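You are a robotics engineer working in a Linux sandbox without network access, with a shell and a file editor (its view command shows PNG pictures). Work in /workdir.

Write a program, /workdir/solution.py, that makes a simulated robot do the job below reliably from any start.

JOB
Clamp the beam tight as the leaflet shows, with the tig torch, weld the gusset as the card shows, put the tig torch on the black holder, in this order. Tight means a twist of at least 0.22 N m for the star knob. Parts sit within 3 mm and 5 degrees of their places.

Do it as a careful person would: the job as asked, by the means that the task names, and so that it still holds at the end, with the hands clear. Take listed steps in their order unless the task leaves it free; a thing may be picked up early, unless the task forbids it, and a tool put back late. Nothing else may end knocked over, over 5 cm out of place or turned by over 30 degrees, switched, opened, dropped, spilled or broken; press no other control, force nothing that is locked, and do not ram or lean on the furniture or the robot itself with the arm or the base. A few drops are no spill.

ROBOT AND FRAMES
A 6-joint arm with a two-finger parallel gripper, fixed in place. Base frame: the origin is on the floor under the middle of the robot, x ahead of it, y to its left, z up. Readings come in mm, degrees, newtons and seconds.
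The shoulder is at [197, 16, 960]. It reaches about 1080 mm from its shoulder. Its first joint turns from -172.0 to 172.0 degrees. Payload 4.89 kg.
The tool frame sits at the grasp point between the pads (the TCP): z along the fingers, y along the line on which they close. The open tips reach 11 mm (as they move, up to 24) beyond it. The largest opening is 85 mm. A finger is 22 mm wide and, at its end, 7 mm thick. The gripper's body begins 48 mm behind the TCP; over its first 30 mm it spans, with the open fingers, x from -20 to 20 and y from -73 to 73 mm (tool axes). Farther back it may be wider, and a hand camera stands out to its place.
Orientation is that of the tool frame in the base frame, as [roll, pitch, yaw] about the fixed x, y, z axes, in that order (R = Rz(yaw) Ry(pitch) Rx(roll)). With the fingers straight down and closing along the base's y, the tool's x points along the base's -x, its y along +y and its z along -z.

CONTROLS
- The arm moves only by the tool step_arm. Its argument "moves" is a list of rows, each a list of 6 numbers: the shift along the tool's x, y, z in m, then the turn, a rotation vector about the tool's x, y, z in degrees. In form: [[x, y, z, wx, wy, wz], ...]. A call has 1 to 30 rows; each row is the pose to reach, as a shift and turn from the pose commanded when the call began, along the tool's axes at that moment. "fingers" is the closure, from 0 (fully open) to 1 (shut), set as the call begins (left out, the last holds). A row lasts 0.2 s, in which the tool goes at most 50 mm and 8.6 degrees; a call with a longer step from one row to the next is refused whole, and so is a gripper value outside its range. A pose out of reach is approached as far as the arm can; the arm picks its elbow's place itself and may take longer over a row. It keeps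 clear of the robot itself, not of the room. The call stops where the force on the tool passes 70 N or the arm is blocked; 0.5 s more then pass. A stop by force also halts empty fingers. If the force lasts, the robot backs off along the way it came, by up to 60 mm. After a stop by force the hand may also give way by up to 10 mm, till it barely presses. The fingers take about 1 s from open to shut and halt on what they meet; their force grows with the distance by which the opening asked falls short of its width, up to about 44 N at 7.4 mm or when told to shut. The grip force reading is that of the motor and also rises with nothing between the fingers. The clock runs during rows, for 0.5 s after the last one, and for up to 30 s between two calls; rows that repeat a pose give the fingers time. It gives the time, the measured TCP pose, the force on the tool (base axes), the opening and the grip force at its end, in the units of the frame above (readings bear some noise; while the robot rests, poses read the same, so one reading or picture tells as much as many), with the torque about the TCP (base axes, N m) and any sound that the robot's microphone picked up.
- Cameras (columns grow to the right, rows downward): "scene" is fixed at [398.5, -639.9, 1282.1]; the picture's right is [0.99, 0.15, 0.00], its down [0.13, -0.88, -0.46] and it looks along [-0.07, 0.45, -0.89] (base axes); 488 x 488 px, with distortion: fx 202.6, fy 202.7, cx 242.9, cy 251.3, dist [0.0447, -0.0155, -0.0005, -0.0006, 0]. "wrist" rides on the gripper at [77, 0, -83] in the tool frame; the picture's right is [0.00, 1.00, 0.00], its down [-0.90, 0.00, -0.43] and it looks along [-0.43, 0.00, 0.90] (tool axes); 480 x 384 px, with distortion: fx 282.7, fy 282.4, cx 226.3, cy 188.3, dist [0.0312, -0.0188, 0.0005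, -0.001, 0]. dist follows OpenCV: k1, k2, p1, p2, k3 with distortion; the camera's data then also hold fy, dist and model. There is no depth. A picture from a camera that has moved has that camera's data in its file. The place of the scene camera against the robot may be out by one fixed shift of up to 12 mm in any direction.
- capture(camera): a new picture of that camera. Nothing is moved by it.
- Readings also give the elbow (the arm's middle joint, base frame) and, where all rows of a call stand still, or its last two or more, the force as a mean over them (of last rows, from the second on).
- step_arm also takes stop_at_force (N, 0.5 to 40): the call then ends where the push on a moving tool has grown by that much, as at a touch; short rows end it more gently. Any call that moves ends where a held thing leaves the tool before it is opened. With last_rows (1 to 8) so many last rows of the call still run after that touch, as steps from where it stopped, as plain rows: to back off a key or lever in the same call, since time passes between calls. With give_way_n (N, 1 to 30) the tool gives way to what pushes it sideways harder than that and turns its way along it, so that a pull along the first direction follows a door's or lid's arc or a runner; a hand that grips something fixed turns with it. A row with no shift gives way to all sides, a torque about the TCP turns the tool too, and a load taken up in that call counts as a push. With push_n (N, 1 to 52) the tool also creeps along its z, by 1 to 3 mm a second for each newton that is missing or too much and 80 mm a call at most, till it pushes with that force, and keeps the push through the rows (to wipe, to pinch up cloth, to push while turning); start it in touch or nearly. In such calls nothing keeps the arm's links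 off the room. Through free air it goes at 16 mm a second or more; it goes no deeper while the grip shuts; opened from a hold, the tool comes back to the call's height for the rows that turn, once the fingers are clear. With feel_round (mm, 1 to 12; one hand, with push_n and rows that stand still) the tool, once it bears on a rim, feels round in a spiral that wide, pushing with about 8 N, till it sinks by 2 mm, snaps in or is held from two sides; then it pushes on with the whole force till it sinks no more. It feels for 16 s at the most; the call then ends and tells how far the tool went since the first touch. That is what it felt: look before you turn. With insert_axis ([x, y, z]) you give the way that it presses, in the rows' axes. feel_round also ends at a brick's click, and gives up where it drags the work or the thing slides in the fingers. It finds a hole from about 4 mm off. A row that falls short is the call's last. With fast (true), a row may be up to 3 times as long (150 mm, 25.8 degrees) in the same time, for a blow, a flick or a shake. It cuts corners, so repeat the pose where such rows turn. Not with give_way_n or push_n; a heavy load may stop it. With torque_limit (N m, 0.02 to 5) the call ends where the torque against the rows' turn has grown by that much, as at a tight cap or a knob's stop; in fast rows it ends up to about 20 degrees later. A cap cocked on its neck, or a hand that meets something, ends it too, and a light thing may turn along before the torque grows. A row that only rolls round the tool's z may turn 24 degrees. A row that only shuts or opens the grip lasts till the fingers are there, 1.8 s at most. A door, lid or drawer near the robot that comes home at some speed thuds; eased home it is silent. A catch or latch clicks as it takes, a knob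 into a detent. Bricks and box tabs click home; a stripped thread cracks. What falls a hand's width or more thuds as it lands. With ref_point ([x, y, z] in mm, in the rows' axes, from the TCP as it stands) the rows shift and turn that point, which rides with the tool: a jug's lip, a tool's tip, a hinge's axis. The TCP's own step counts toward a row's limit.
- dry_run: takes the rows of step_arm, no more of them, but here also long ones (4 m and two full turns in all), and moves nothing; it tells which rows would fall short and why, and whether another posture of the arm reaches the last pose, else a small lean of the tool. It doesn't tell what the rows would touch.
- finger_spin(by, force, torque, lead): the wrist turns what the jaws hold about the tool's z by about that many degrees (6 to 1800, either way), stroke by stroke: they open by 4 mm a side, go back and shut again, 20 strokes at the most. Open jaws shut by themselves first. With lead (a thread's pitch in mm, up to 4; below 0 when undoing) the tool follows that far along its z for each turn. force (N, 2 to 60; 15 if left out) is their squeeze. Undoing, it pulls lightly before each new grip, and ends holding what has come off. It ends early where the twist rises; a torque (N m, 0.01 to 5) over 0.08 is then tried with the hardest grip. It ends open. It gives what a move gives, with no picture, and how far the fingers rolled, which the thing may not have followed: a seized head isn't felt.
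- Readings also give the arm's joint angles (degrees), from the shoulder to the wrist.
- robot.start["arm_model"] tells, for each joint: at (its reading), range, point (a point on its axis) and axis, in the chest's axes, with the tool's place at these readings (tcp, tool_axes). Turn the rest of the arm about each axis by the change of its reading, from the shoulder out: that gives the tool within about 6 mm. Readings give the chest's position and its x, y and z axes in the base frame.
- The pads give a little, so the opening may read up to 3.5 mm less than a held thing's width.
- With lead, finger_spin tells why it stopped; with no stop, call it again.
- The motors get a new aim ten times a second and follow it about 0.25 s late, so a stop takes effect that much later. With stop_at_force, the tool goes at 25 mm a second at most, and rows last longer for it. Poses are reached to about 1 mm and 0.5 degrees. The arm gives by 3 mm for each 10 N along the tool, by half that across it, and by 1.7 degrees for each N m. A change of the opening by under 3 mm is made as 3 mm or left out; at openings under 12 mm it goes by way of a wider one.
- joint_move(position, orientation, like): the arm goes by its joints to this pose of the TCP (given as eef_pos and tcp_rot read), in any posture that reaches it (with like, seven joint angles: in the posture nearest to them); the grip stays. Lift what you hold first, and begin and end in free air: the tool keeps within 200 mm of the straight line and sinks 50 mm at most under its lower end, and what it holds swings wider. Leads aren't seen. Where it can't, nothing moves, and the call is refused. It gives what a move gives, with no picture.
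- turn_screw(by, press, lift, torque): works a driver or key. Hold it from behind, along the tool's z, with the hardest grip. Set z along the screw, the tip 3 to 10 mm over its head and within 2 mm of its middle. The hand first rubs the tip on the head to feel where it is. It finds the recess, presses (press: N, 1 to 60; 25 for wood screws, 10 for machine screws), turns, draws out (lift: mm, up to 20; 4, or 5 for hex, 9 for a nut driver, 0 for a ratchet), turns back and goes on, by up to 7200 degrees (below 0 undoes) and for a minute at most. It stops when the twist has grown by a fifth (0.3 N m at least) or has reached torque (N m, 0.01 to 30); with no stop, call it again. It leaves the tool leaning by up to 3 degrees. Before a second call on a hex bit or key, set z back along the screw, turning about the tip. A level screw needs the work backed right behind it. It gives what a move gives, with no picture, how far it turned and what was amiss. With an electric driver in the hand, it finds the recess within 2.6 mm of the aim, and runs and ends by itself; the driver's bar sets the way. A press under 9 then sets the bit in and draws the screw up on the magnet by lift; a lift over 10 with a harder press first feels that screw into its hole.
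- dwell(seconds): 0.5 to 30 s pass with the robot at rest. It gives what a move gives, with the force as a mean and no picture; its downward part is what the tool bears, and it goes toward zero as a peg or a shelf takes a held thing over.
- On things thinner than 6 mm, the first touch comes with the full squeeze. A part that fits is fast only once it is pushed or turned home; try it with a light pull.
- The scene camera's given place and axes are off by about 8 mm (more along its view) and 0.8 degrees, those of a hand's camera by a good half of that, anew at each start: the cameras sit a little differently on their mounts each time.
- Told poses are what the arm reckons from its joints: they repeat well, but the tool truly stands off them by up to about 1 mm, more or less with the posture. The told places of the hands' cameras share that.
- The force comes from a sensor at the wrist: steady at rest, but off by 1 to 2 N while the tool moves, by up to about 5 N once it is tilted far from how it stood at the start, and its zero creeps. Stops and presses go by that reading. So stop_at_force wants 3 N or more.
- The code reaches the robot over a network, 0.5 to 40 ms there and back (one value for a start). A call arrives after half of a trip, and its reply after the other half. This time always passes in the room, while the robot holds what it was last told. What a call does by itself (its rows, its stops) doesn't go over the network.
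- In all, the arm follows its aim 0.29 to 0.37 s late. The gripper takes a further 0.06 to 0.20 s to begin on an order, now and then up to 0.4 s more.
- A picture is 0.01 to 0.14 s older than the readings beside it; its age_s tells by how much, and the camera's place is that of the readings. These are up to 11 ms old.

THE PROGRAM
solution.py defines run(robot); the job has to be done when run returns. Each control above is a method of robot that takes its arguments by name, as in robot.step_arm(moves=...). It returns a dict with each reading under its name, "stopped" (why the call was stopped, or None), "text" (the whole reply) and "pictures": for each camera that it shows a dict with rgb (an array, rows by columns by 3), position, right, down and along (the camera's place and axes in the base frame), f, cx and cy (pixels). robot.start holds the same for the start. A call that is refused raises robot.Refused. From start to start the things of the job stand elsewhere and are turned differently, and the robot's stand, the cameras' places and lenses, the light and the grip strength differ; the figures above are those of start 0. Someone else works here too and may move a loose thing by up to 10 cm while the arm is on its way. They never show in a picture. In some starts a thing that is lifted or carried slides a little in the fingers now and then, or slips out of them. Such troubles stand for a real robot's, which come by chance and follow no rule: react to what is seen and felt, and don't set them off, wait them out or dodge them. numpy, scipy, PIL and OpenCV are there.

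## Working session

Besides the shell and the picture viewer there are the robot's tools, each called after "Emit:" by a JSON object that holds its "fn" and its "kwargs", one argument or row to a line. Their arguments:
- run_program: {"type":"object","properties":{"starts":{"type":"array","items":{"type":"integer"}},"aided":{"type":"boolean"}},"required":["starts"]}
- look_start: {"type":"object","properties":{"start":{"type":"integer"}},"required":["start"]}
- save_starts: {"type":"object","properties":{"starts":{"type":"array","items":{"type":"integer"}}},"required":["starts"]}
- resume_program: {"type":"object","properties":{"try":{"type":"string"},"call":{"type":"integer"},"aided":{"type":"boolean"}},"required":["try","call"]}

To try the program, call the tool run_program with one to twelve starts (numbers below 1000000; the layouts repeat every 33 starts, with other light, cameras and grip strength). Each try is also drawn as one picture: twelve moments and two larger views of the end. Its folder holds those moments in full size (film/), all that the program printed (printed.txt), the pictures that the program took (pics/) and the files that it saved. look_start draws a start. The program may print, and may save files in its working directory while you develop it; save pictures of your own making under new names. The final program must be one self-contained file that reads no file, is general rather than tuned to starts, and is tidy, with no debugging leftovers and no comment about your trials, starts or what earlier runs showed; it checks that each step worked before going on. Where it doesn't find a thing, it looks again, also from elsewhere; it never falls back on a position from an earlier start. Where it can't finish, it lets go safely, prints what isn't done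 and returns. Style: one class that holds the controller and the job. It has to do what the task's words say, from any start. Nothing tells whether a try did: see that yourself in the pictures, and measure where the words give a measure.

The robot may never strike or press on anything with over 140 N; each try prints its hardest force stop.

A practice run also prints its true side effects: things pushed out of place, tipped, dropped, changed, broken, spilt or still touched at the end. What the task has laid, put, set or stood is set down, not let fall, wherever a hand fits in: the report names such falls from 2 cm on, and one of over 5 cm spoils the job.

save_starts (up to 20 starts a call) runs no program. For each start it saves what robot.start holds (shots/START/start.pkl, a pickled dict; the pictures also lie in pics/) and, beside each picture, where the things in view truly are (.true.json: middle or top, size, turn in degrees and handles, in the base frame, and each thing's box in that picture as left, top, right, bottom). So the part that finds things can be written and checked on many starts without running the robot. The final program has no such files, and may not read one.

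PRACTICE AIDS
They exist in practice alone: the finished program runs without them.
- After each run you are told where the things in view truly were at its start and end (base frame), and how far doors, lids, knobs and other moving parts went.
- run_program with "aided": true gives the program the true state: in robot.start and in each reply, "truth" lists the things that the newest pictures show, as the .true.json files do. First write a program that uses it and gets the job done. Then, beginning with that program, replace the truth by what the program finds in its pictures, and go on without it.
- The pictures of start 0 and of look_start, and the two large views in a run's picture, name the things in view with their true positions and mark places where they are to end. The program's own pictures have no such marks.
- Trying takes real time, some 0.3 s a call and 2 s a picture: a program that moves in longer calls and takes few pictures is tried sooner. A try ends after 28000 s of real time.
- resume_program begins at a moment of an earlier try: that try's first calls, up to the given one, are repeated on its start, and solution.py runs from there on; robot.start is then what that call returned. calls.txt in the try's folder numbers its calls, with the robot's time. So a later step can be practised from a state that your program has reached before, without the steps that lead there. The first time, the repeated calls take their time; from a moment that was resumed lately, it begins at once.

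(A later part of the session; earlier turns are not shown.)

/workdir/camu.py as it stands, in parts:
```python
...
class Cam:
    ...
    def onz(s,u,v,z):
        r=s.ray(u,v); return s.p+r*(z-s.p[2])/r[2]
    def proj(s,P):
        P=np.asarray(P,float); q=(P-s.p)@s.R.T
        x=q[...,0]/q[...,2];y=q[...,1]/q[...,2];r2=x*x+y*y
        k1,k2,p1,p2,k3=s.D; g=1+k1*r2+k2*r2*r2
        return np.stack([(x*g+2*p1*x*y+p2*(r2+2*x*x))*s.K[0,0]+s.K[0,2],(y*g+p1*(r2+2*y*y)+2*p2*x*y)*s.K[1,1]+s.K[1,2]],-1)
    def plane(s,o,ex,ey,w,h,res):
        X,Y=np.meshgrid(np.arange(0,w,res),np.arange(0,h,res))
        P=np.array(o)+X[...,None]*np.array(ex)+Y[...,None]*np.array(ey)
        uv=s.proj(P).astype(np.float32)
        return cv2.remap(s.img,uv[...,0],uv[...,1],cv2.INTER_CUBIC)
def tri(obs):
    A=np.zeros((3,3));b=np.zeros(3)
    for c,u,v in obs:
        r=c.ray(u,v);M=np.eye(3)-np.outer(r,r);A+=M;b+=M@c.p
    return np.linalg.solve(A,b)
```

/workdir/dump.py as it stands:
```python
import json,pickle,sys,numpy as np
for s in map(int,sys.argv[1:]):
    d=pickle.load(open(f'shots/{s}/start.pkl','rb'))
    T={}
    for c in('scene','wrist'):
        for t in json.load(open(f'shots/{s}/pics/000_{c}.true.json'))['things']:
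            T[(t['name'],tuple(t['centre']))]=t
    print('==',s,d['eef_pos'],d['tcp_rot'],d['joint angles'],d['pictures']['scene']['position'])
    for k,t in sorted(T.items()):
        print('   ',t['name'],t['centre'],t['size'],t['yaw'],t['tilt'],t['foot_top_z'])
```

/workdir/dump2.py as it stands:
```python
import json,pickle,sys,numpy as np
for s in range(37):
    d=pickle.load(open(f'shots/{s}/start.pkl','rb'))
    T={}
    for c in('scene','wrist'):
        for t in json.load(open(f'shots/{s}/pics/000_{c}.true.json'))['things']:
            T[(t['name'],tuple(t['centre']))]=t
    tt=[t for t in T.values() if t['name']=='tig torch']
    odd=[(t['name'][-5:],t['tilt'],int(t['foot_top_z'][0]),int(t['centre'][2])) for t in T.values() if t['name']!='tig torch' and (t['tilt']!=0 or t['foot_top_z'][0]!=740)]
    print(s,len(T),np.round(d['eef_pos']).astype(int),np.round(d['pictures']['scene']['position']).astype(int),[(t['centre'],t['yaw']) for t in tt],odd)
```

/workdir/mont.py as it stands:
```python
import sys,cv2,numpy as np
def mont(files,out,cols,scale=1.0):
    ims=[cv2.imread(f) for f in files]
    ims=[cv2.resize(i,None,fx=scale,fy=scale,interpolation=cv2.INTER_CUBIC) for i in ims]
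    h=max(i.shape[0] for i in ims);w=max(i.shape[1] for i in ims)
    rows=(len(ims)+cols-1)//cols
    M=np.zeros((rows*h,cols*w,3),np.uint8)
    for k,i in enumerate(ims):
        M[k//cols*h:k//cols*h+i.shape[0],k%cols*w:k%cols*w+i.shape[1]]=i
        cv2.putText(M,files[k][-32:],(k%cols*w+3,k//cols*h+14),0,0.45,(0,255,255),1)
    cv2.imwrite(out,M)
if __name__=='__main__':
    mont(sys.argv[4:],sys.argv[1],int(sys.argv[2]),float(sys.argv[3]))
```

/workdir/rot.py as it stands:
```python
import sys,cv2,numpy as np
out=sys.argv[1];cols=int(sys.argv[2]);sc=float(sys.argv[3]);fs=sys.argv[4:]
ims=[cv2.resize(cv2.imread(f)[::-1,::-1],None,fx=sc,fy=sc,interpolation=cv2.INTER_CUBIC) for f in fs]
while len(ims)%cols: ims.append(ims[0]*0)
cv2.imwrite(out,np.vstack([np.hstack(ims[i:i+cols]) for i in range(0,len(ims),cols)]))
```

View /workdir/v/b.png

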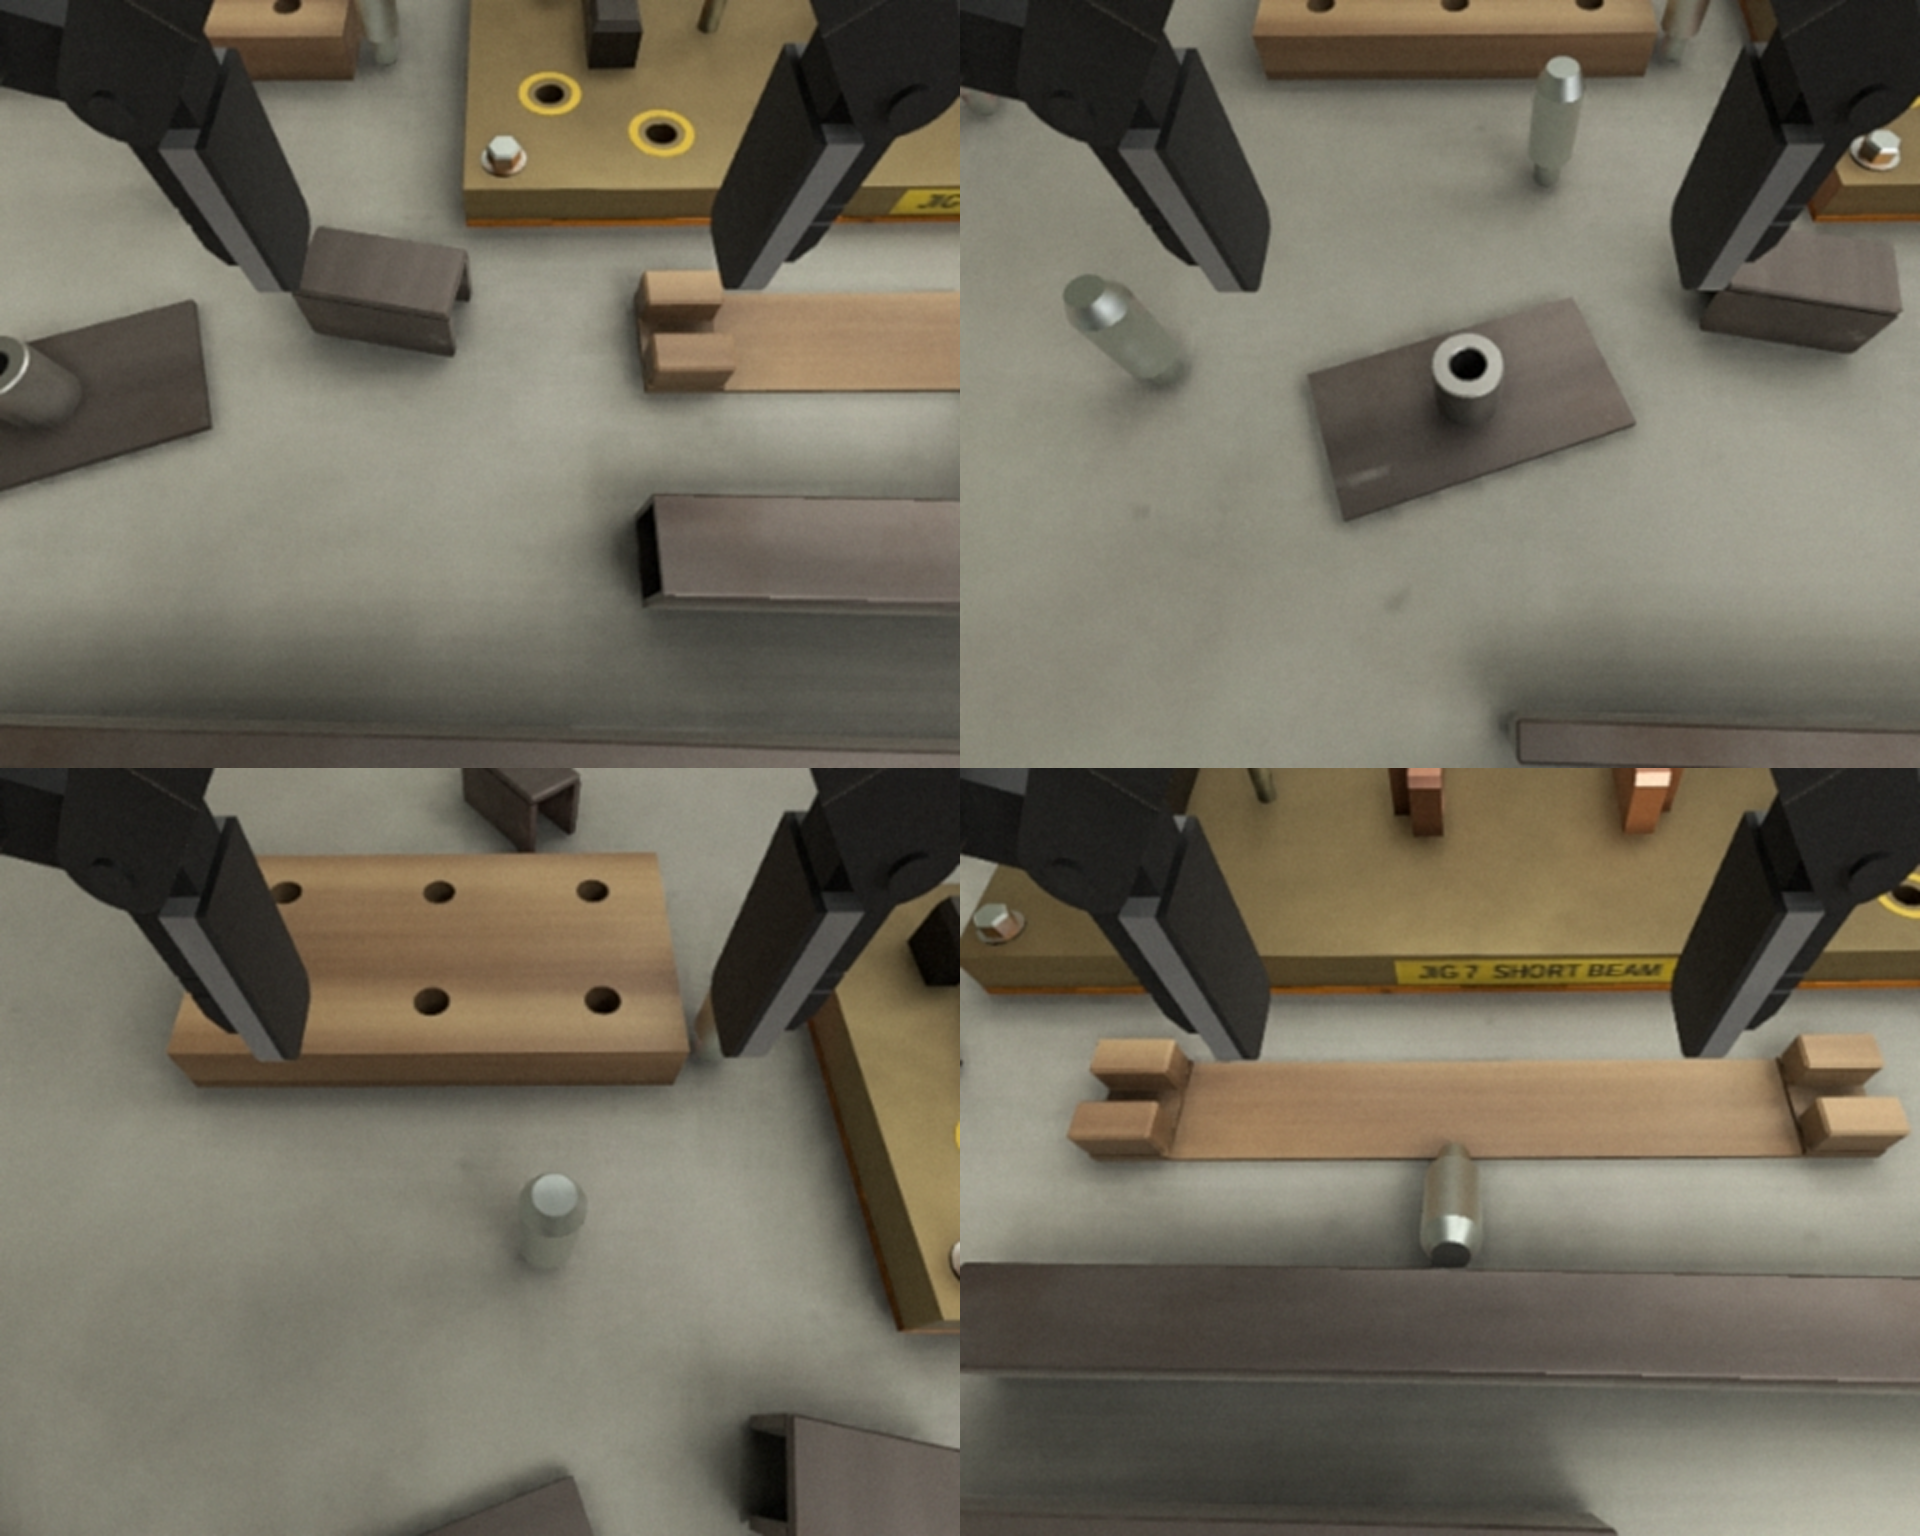

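View /workdir/v/c.png

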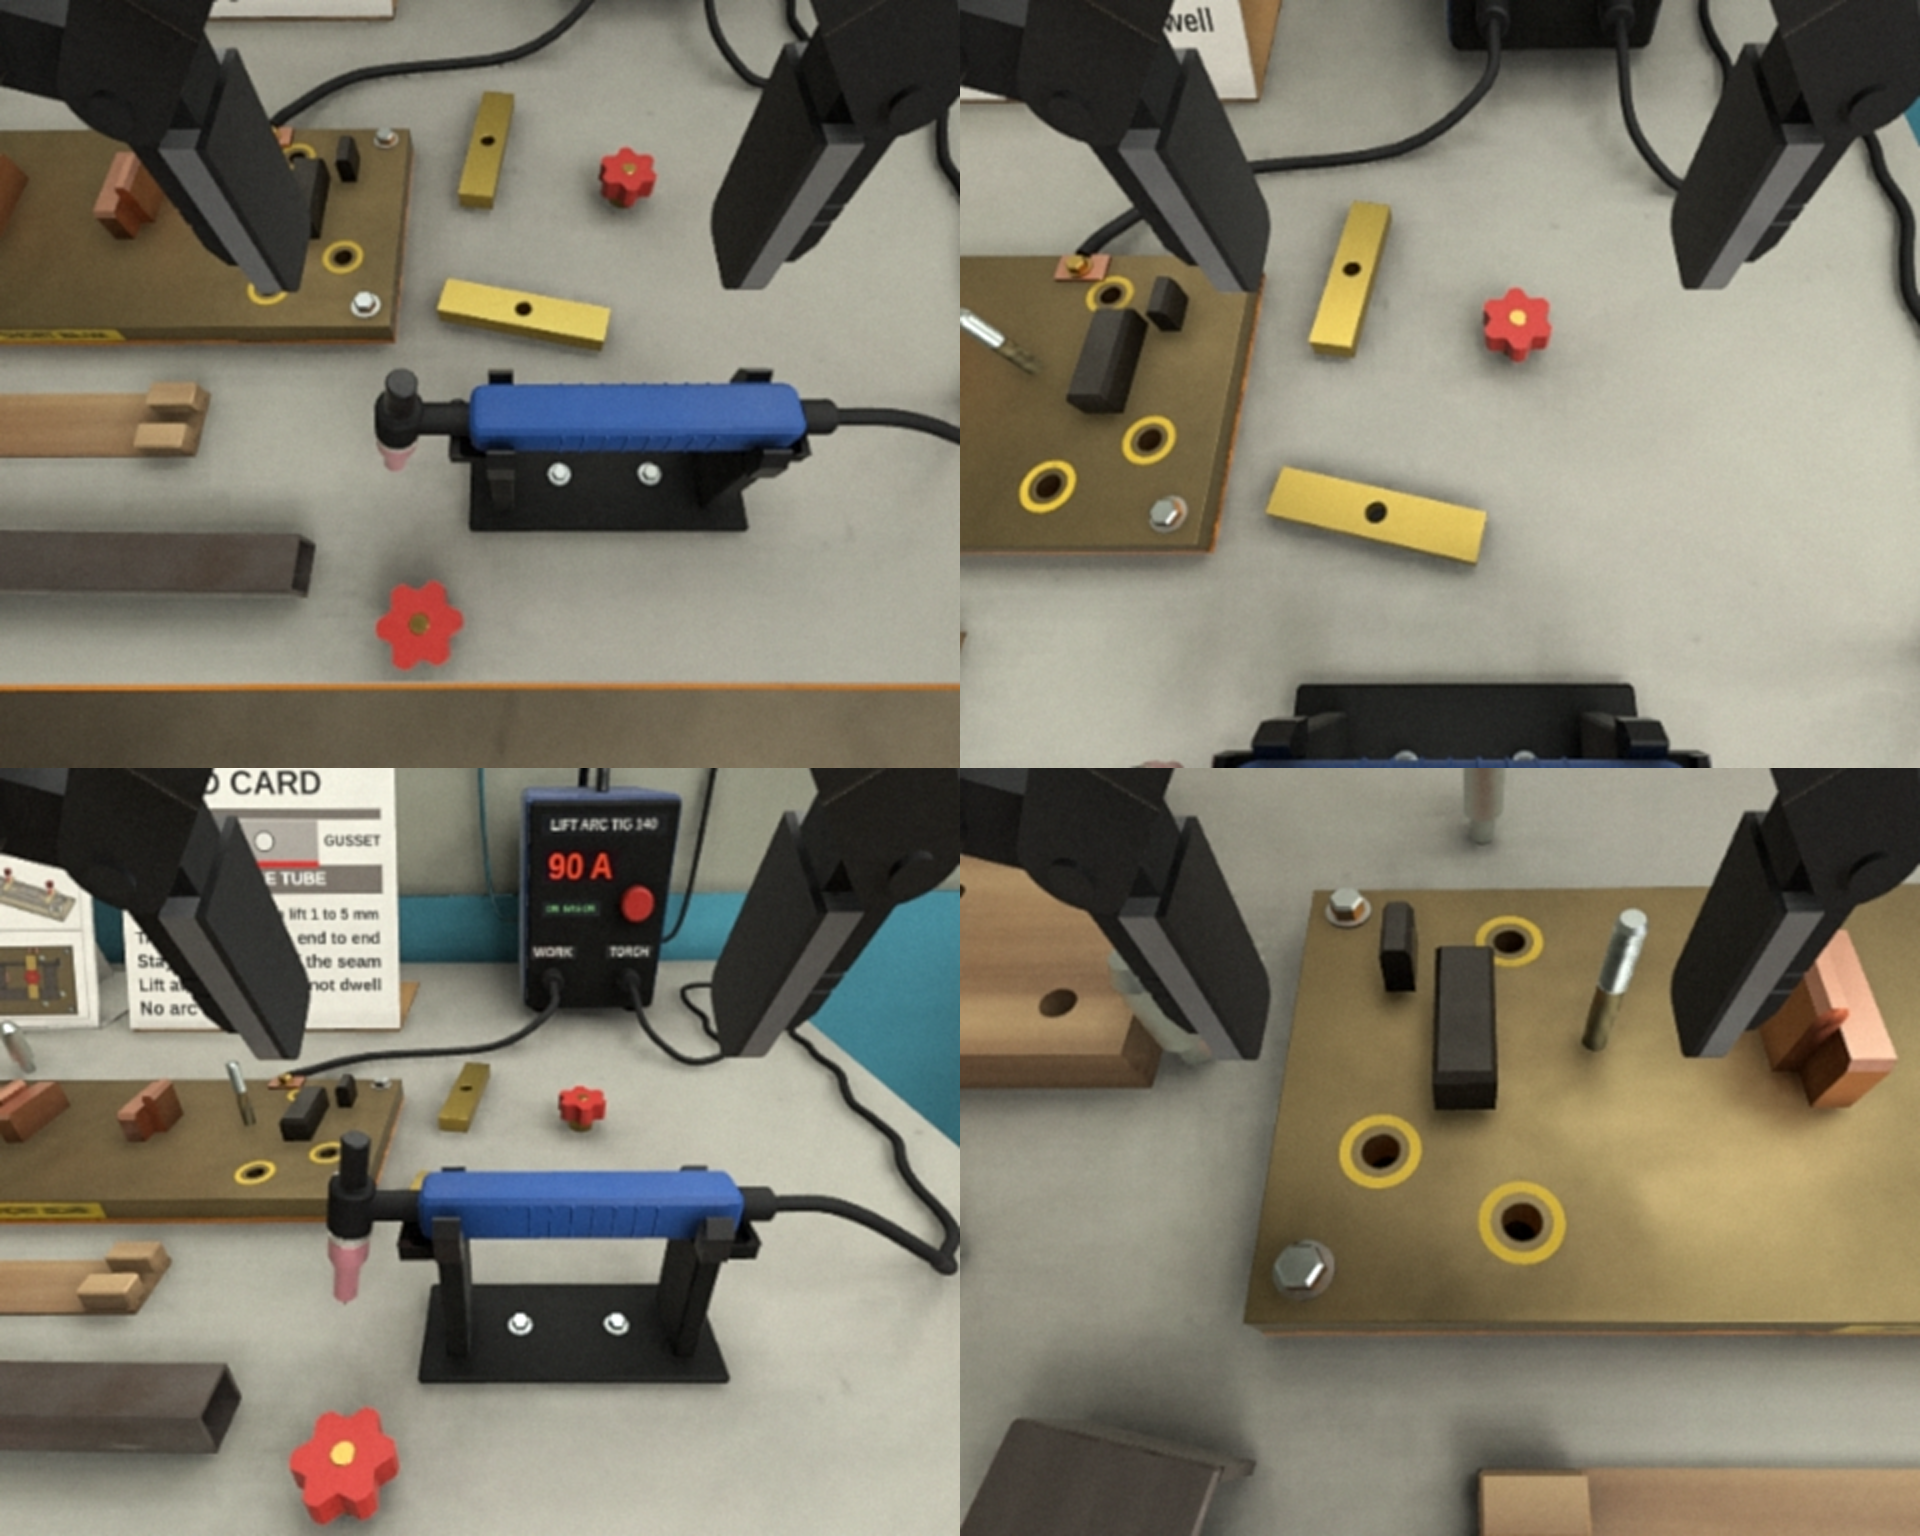

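```bash
cd /workdir && sed -i "s/T\[(t\['name'\],tuple(t\['centre'\]))\]=t/if 'centre' in t and t['name']!='tig torch lead': T[(t['name'],tuple(t['centre']))]=t/" dump2.py dump.py && python3 dump2.py; python3 - <<'E'
import json,glob
seen=set()
for f in glob.glob('/workdir/shots/*/pics/*.true.json'):
    for t in json.load(open(f))['things']:
        if t['name'] not in seen:
            seen.add(t['name']);print(t)
E
```

```text
0 16 [ 261 -556 1034] [ 398 -640 1282] [([395.0, -547.0, 805.0], -90.0)] []
1 16 [ 633   14 1074] [ 407 -636 1286] [([595.0, -497.0, 805.0], -90.0)] [('g pin', 61, 734, 754)]
2 16 [ 552   96 1020] [ 408 -638 1284] [([595.0, -597.0, 805.0], -90.0)] [('g pin', 84, 735, 749), ('t bar', 0, 744, 756)]
3 16 [ 347 -286 1045] [ 228 -499 1444] [([246.0, -525.0, 805.0], -135.0)] [('g pin', 0, 746, 768), ('t bar', 0, 744, 756)]
4 16 [ 560  -98 1026] [ 233  482 1297] [([645.0, -547.0, 805.0], -90.0)] [('g pin', 90, 737, 748), ('t bar', 0, 744, 756)]
5 15 [ 430  183 1099] [  68  490 1301] [([695.0, -447.0, 805.0], -90.0)] [('t bar', 0, 744, 756)]
6 15 [ 440 -143 1112] [  66 -642 1448] [([545.0, -597.0, 805.0], -90.0)] []
7 16 [ 497 -398 1011] [ 227  633 1449] [([445.0, -497.0, 805.0], -90.0)] []
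8 16 [ 396  369 1100] [  66  648 1286] [([772.0, 69.0, 805.0], -45.0)] [('t bar', 0, 744, 756)]
9 16 [ 531  211 1034] [  63  638 1289] [([545.0, -297.0, 805.0], -90.0)] [('t bar', 0, 744, 756)]
10 16 [ 513  226 1013] [ 231  646 1283] [([666.0, 175.0, 805.0], -45.0)] [('g pin', 90, 737, 748), ('t bar', 0, 744, 756)]
11 16 [ 575 -103 1056] [ 409  638 1446] [([595.0, -497.0, 805.0], -90.0)] [('g pin', 90, 738, 748)]
12 16 [  43 -635 1067] [ 220 -646 1440] [([246.0, -666.0, 805.0], -135.0)] [('t bar', 0, 744, 756)]
13 16 [ 460 -381 1070] [  63 -652 1284] [([175.0, -737.0, 805.0], -135.0)] [('g pin', 90, 738, 748), ('t bar', 0, 742, 754)]
14 16 [ 497 -230 1014] [ 227 -642 1442] [([545.0, -597.0, 805.0], -90.0)] [('t bar', 0, 744, 756)]
15 16 [  37 -566 1066] [  59 -654 1442] [([140.0, -702.0, 805.0], -135.0)] [('t bar', 0, 744, 756)]
16 14 [ 589   81 1108] [ 409 -481 1294] [([737.0, -37.0, 805.0], -45.0)] [('t bar', 0, 744, 756)]
17 16 [ 126 -441 1009] [ 396 -642 1441] [([495.0, -747.0, 805.0], -90.0)] [('g pin', 0, 742, 764)]
18 16 [ 531  180 1007] [ 225  500 1280] [([596.0, 34.0, 805.0], -45.0)] []
19 15 [ 532  175 1004] [  59  632 1292] [([495.0, -547.0, 805.0], -90.0)] [('t bar', 0, 744, 756)]
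20 16 [ 331 -356 1041] [ 406 -638 1284] [([545.0, -497.0, 805.0], -90.0)] [('g pin', 84, 735, 749), ('t bar', 0, 744, 756)]
21 16 [ 560  -10 1049] [  62  497 1443] [([737.0, 246.0, 805.0], -45.0)] [('t bar', 0, 744, 756)]
22 16 [ 484 -305 1109] [ 411  488 1447] [([645.0, -397.0, 805.0], -90.0)] [('t bar', 0, 744, 756)]
23 16 [ 595   86 1002] [ 229  498 1442] [([772.0, 140.0, 805.0], -45.0)] [('t bar', 0, 744, 756)]
24 16 [ 237 -399 1047] [ 400 -500 1440] [([104.0, -596.0, 805.0], -135.0)] [('g pin', 90, 737, 748), ('t bar', 0, 744, 756)]
25 16 [ 525  196 1102] [ 405  646 1281] [([808.0, 104.0, 805.0], -45.0)] [('t bar', 0, 744, 756)]
26 16 [ 566   21 1046] [ 234 -639 1296] [([595.0, -547.0, 805.0], -90.0)] [('t bar', 0, 744, 756)]
27 16 [ 299  392 1092] [ 228 -481 1454] [([772.0, 140.0, 805.0], -45.0)] [('t bar', 0, 744, 756)]
28 15 [ 472 -407 1060] [ 401  480 1291] [([104.0, -666.0, 805.0], -135.0)] [('t bar', 0, 744, 756)]
29 15 [ 599  186 1103] [  59  643 1442] [([525.0, 175.0, 805.0], -45.0)] [('t bar', 0, 744, 756)]
30 16 [ 517 -204 1076] [ 411  483 1293] [([645.0, -547.0, 805.0], -90.0)] [('g pin', 90, 738, 748), ('t bar', 0, 744, 756)]
31 16 [-161 -759 1052] [ 393 -501 1441] [([69.0, -843.0, 805.0], -135.0)] [('g pin', 90, 738, 748)]
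32 15 [ 624 -110 1045] [ 228 -638 1445] [([545.0, -297.0, 805.0], -90.0)] [('t bar', 0, 744, 756)]
33 16 [ 425 -137 1066] [  65 -494 1447] [([395.0, -547.0, 805.0], -90.0)] []
34 16 [ 572  242 1105] [ 232 -490 1446] [([595.0, -497.0, 805.0], -90.0)] [('g pin', 61, 734, 754)]
35 16 [ 450 -202 1059] [ 406  632 1450] [([595.0, -597.0, 805.0], -90.0)] [('g pin', 84, 735, 749), ('t bar', 0, 744, 756)]
36 16 [ 563   77 1083] [ 230 -641 1447] [([246.0, -525.0, 805.0], -135.0)] [('g pin', 0, 746, 768), ('t bar', 0, 744, 756)]
{'name': 'locating pin', 'centre': [886.0, -283.0, 762.0], 'size': [16.0, 16.0, 45.0], 'yaw': -99.0, 'tilt': 0, 'foot_top_z': [740.0, 785.0], 'box': [220, 368, 228, 393]}
{'name': 'short square tube', 'centre': [439.0, -284.0, 752.0], 'size': [320.0, 25.0, 25.0], 'yaw': 41.0, 'tilt': 0, 'foot_top_z': [740.0, 765.0], 'box': [132, 87, 297, 258]}
{'name': 'flat bar', 'centre': [491.0, -322.0, 756.0], 'size': [320.0, 8.0, 25.0], 'yaw': -135.0, 'tilt': 0, 'foot_top_z': [744.0, 769.0], 'box': [107, 138, 272, 279]}
{'name': 'channel rib', 'centre': [684.0, -518.0, 752.0], 'size': [25.0, 48.0, 25.0], 'yaw': -1.0, 'tilt': 0, 'foot_top_z': [740.0, 765.0], 'box': [102, 303, 111, 315]}
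{'name': 'gusset', 'centre': [935.0, -101.0, 753.0], 'size': [90.0, 48.0, 26.0], 'yaw': 135.0, 'tilt': 0, 'foot_top_z': [740.0, 766.0], 'box': [284, 369, 329, 395]}
{'name': 'clamp strap', 'centre': [375.0, -581.0, 746.0], 'size': [22.0, 96.0, 12.0], 'yaw': -145.0, 'tilt': 0, 'foot_top_z': [740.0, 752.0], 'box': [-27, 108, 38, 163]}
{'name': 'star knob', 'centre': [216.0, -479.0, 752.0], 'size': [35.0, 35.0, 25.0], 'yaw': -28.0, 'tilt': 0, 'foot_top_z': [740.0, 765.0], 'box': [23, -18, 63, 14]}
{'name': 'tig torch', 'centre': [246.0, -525.0, 805.0], 'size': [181.0, 22.0, 91.0], 'yaw': -135.0, 'tilt': 0, 'foot_top_z': [760.0, 851.0], 'handles': [[235.0, -535.0, 818.0]], 'box': [-33, 5, 78, 93]}
{'name': 'black holder', 'top': [695.0, -445.0, 760.0], 'size': [210.0, 80.0], 'yaw': 90.0}
{'name': 'tig torch lead', 'centre': [867.0, 223.0, 754.0], 'corners': [[691.0, 49.0, 753.0], [1057.0, 344.0, 743.0], [1019.0, 387.0, 743.0], [589.0, 111.0, 818.0]], 'top_z': 819.0, 'box': [134, 111, 328, 323]}
```

```bash
cd /workdir
cat > cal0.py <<'E'
from camu import *
import glob
from scipy.optimize import least_squares
from scipy.spatial.transform import Rotation as Rot
from scipy import ndimage as ndi
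fs=sorted(glob.glob('runs/005_start1/pics/*wrist.png'))
fs=[fs[0]]+fs[12:]
cams=[Cam(f) for f in fs]
c=Cam(fs[1])
f=lambda x,y:(479.5-x/2,383.5-(y-768)/2)
P=np.array([c.onz(*f(*p),760) for p in[(229,1216),(305,1257),(305,1061),(888,1213),(811,1255),(810,1058)]])
print(P)
def ring(c,p):
    res=0.25
    im=c.plane(p+[-18,-18,0],[1,0,0],[0,1,0],36.01,36.01,res).astype(float)
    uv=c.proj(p)
    if not(25<uv[0]<455 and 25<uv[1]<359): return None
    y=(im[...,2]+im[...,1])/2-im[...,0]
    ctr=np.array([0.,0.])
    a=np.linspace(0,2*np.pi,48,endpoint=False);d=np.c_[np.cos(a),np.sin(a)]
    X,Y=np.meshgrid(np.arange(-14,14.1,res),np.arange(-14,14.1,res));r=np.hypot(X,Y)
    t=((r>8.5)&(r<11.5)).astype(np.float32)
    m=cv2.matchTemplate(y.astype(np.float32),t,cv2.TM_CCOEFF_NORMED)
    _,mx,_,l=cv2.minMaxLoc(m)
    if mx<0.6: return None
    ctr=np.array(l)*res-4
    rr=np.arange(6.5,14,0.1)
    for it in range(2):
        pts=ctr+d[:,None]*rr[:,None]
        v=ndi.map_coordinates(ndi.gaussian_filter(y,1.5),[(pts[...,1]+18)/res,(pts[...,0]+18)/res],order=1)
        g=np.gradient(v,axis=1)
        ri=rr[g.argmax(1)];ro=rr[g.argmin(1)]
        rm=(ri+ro)/2
        s=least_squares(lambda q:rm-q[2]-d@q[:2],[0,0,10],loss='cauchy',f_scale=0.1).x
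        ctr=ctr+s[:2]
    return c.proj(p+[*ctr,0]),mx,np.median(ri),np.median(ro)
obs=[]
for i,c in enumerate(cams):
    for j,p in enumerate(P):
        r=ring(c,p)
        if r: obs.append((i,j,r[0])); 
        if r and j==1: print(i,j,np.round(r[1:],2))
def fix(c,q):
    import copy
    c=copy.copy(c); c.p=c.p+c.R.T@q[:3]; c.R=Rot.from_rotvec(q[3:6],degrees=True).as_matrix()@c.R; return c
def res(q):
    cs=[fix(c,q) for c in cams]; Q=np.c_[q[7:].reshape(6,2),np.full(6,q[6])]
    return np.r_[np.concatenate([cs[i].proj(Q[j])-uv for i,j,uv in obs]),q[:3]/5*0.2,q[3:6]/.5*.2]
s=least_squares(res,np.r_[np.zeros(6),760,P[:,:2].ravel()])
print(len(obs),s.x[:7].round(2),s.x[7:].reshape(6,2).round(2),np.std(s.fun))
for (i,j,uv),e in zip(obs,s.fun[:-6].reshape(-1,2)): print(i,j,e.round(2),end='; ')
np.save('he1.npy',s.x)
E
python3 cal0.py
```

```text
[[ 721.32248621  -32.89791202  760.        ]
 [ 700.2636829   -71.49473762  760.        ]
 [ 800.65674981  -71.4539704   760.        ]
 [ 722.7187557  -368.54628562  760.        ]
 [ 701.27063114 -329.72435704  760.        ]
 [ 801.85309146 -329.42585329  760.        ]]
0 1 [ 0.7  6.9 12. ]
1 1 [ 0.85  7.9  11.6 ]
2 1 [ 0.88  8.3  11.3 ]
3 1 [ 0.91  8.1  11.4 ]
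6 1 [ 0.89  8.   11.3 ]
7 1 [ 0.86  8.2  11.3 ]
8 1 [ 0.82  8.   11.4 ]
27 [-1.8000e-01  1.4900e+00  1.2000e-01  6.0000e-02 -3.7000e-01 -2.3000e-01
  7.5776e+02] [[ 723.03  -29.81]
 [ 701.72  -68.82]
 [ 802.79  -68.83]
 [ 723.25 -367.71]
 [ 701.92 -328.71]
 [ 802.97 -328.68]] 0.10060635499746431
0 0 [-0.13  0.07]; 0 1 [-0.04  0.16]; 0 2 [-0.07  0.16]; 1 0 [-0.1  0.1]; 1 1 [-0.06  0.01]; 1 3 [-0.1   0.01]; 1 4 [ 0.01 -0.07]; 1 5 [0.05 0.03]; 2 0 [0.15 0.08]; 2 1 [ 0.15 -0.06]; 2 2 [0.07 0.13]; 3 1 [-0.1  -0.01]; 4 3 [-0.03 -0.03]; 4 4 [-0.02 -0.11]; 4 5 [ 0.03 -0.04]; 5 3 [-0.11  0.14]; 5 4 [-0.07  0.17]; 5 5 [-0.07  0.04]; 6 1 [0.01 0.16]; 7 0 [-0.05 -0.06]; 7 1 [-0.03 -0.07]; 7 2 [-0.05 -0.27]; 8 0 [ 0.03 -0.2 ]; 8 1 [ 0.03 -0.15]; 12 3 [ 0.26 -0.03]; 13 3 [ 0.12 -0.05]; 13 4 [0.14 0.01]; 
```

```bash
cd /workdir && cat > m1.py <<'E'
from camu import *
import glob,copy
from scipy.spatial.transform import Rotation as Rot
q=np.load('he1.npy')
def fix(c,q=q):
    c=copy.copy(c); c.p=c.p+c.R.T@q[:3]; c.R=Rot.from_rotvec(q[3:6],degrees=True).as_matrix()@c.R; return c
fs=sorted(glob.glob('runs/005_start1/pics/*wrist.png'))
C=[fix(Cam(f)) for f in fs]
O=np.array([752.35,-198.75,758]); th=np.radians(0.04); J=np.array([[np.cos(th),-np.sin(th),0],[np.sin(th),np.cos(th),0],[0,0,1]])
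def px(i,x,y): return (C[i],479.25-(x%960)/2,383.25-(y%768)/2)
def T(*a): 
    P=tri([px(*b) for b in a]); return ((P-O)@J).round(1)
if __name__=='__main__':
    print('stud L top',T((13,1648,1075),(14,152,312),(18,1632,920)))
    print('stud R top',T((15,1516,303),(16,548,922),(12,809,1136)))
    print('blockL near-outer top',T((13,1440,1177),(14,48,411),(18,1436,1071)))
    print('blockL near-inner top',T((13,1500,1177),(14,110,411),(18,1496,1071)))
    print('blockL far-inner top',T((13,1500,1008),(14,108,240),(18,1490,947)))
    print('copperL near-inner',T((13,1888,1174),(14,476,408),(17,1437,1061)))
    print('copperL far-inner',T((13,1886,1000),(14,474,236),(17,1437,934)))
    print('copperL near-outer',T((13,1843,1174),(14,432,408),(17,1392,1061)))
    print('copper stop near',T((14,404,366),(17,1366,1012)))
    print('bar stop',T((13,1380,1031),(18,1385,955)),T((13,1380,947),(18,1387,903)))
    for p in[(13,1292,1377),(13,1289,877),(15,1821,606),(13,1332,1336),(15,1488,159),(15,1569,159)]:
        c,u,v=px(*p); print(((c.onz(u,v,758)-O)@J).round(1))
    print('rack',[((px(*p)[0].onz(*px(*p)[1:],z)-O)@J).round(1) for p,z in[((21,196,1085),740),((21,675,1085),740),((21,168,1052),762),((21,688,1052),762),((21,657,853),762)]])
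    print(T((21,688,1052),(20,1655,33)),T((21,602,1000),(20,1590,3)))
    print('barrack',T((22,1070,1135),(19,655,368)),T((22,1092,1060),(19,647,305)),T((22,1101,1039),(19,647,272)),T((22,1907,1128),(12,755,1434)))
    print('pin top',T((20,1563,68),(21,554,1194)))
    print('boss top',T((20,1467,365),(19,-3+960*0+3,362)))
    # leaflet from above
    c=C[11]
    src=np.float32([[1074,341],[1737,329],[1747,582],[1073,600]])
    src=np.float32([[479.25-(x-960)/2,383.25-y/2] for x,y in src])
    H=cv2.getPerspectiveTransform(src,np.float32([[0,0],[1600,0],[1600,600],[0,600]]))
    cv2.imwrite('v/a.png',cv2.warpPerspective(c.img,H,(1600,600),flags=cv2.INTER_CUBIC))
E
python3 m1.py
```

```text
stud L top [  8.1 104.9  45.4]
stud R top [   8.6 -105.2   45.2]
blockL near-outer top [-14.9 152.5  16.5]
blockL near-inner top [-14.9 136.1  15.9]
blockL far-inner top [ 32.2 136.5  14.5]
copperL near-inner [-14.8  33.8  20.5]
copperL far-inner [31.3 34.2 20.1]
copperL near-outer [-14.7  45.6  20.5]
copper stop near [-3.9 51.7 27.4]
bar stop [ 24.5 168.5  19.6] [ 47.7 169.   17.9]
[-76.1 199.1   0. ]
[ 75.7 199.2   0. ]
[ -75.9 -199.1    0. ]
[-63.9 186.9   0. ]
[  59.2 -100.6    0. ]
[  58.9 -125.1    0. ]
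rack [array([  4. , 410.7, -18. ]), array([  3. , 249.8, -18. ]), array([  1.3, 407.4,   4. ]), array([  0.3, 252. ,   4. ]), array([ 88.4, 251.3,   4. ])]
[  2.7 250.7   0.8] [ 2.400e+01  2.746e+02 -1.000e-01]
barrack [-143.1  141.5   -4.1] [-119.3  141.3   -3.4] [-109.7  140.7   -2.4] [-142.8 -101.3   -2.9]
pin top [-54.3 295.1  26.6]
boss top [-146.4  324.8    5. ]
```

```bash
cd /workdir && cat > lay.py <<'E'
import json,pickle,sys,numpy as np,cv2
def layout(s):
    T={}
    for ss in (s%33,s%33+33):
      for c in('scene','wrist'):
        try: th=json.load(open(f'/workdir/shots/{ss}/pics/000_{c}.true.json'))['things']
        except FileNotFoundError: continue
        for t in th:
            if 'centre' in t and t['name']!='tig torch lead': T[(t['name'],tuple(t['centre']))]=t
    tt=[t for t in T.values() if t['name']=='tig torch'][0]
    a=np.radians(tt['yaw']+90);R=np.array([[np.cos(a),-np.sin(a)],[np.sin(a),np.cos(a)]])
    O=np.array(tt['centre'][:2])+R@[157.3,298.2]
    return O,a,R,list(T.values())
if __name__=='__main__':
    im=np.full((700,1400,3),255,np.uint8)
    P=lambda p:(int(700-p[1]),int(350-p[0]))
    def rect(c,sz,yaw,col):
        a=np.radians(yaw);R=np.array([[np.cos(a),-np.sin(a)],[np.sin(a),np.cos(a)]])
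        cv2.polylines(im,[np.array([P(c+R@(np.array(k)*sz[:2]/2)) for k in[(1,1),(1,-1),(-1,-1),(-1,1)]])],True,col,1)
    col={'locating pin':(255,0,0),'short square tube':(200,200,200),'flat bar':(150,200,150),'channel rib':(0,0,0),'gusset':(200,0,200),'clamp strap':(0,200,220),'star knob':(0,0,255),'tig torch':(255,150,0)}
    rect(np.zeros(2),np.array([152,400]),0,(0,100,100));rect(np.array([46,329.5]),np.array([88,157]),0,(0,100,200));rect(np.array([-126.5,20]),np.array([33,242]),0,(0,100,200))
    rng={}
    for s in range(33):
        O,a,R,T=layout(s)
        for t in T:
            p=(np.array(t['centre'][:2])-O)@R
            rng.setdefault(t['name'],[]).append(p)
            rect(p,np.array(t['size']),t['yaw']-np.degrees(a),col[t['name']])
            if t['tilt']: cv2.circle(im,P(p),14,(0,160,0),2); cv2.putText(im,str(s),P(p+[10,-14]),0,.6,(0,120,0),2)
        print(s,O.round(),round(np.degrees(a)),end=' | ')
    print()
    for k,v in rng.items(): print(k,np.min(v,0).round(),np.max(v,0).round())
    cv2.imwrite('v/b.png',im)
E
python3 lay.py
```

```text
0 [ 552. -249.] 0 | 1 [ 752. -199.] 0 | 2 [ 752. -299.] 0 | 3 [ 568. -425.] -45 | 4 [ 802. -249.] 0 | 5 [ 852. -149.] 0 | 6 [ 702. -299.] 0 | 7 [ 602. -199.] 0 | 8 [672. 391.] 45 | 9 [702.   1.] 0 | 10 [566. 497.] 45 | 11 [ 752. -199.] 0 | 12 [ 568. -566.] -45 | 13 [ 497. -637.] -45 | 14 [ 702. -299.] 0 | 15 [ 462. -602.] -45 | 16 [637. 285.] 45 | 17 [ 652. -449.] 0 | 18 [496. 356.] 45 | 19 [ 652. -249.] 0 | 20 [ 702. -199.] 0 | 21 [637. 568.] 45 | 22 [802. -99.] 0 | 23 [672. 462.] 45 | 24 [ 426. -496.] -45 | 25 [708. 426.] 45 | 26 [ 752. -249.] 0 | 27 [672. 462.] 45 | 28 [ 426. -566.] -45 | 29 [425. 497.] 45 | 30 [ 802. -249.] 0 | 31 [ 391. -743.] -45 | 32 [702.   1.] 0 | 
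locating pin [-239.  -69.] [178. 521.]
short square tube [-223.  -68.] [-174.  107.]
flat bar [-240. -128.] [-35. 224.]
channel rib [-231.  -33.] [176. 524.]
gusset [-177.  222.] [ 30. 498.]
clamp strap [-231. -424.] [193.  67.]
star knob [-246. -438.] [170. -38.]
tig torch [-157. -298.] [-157. -298.]
```

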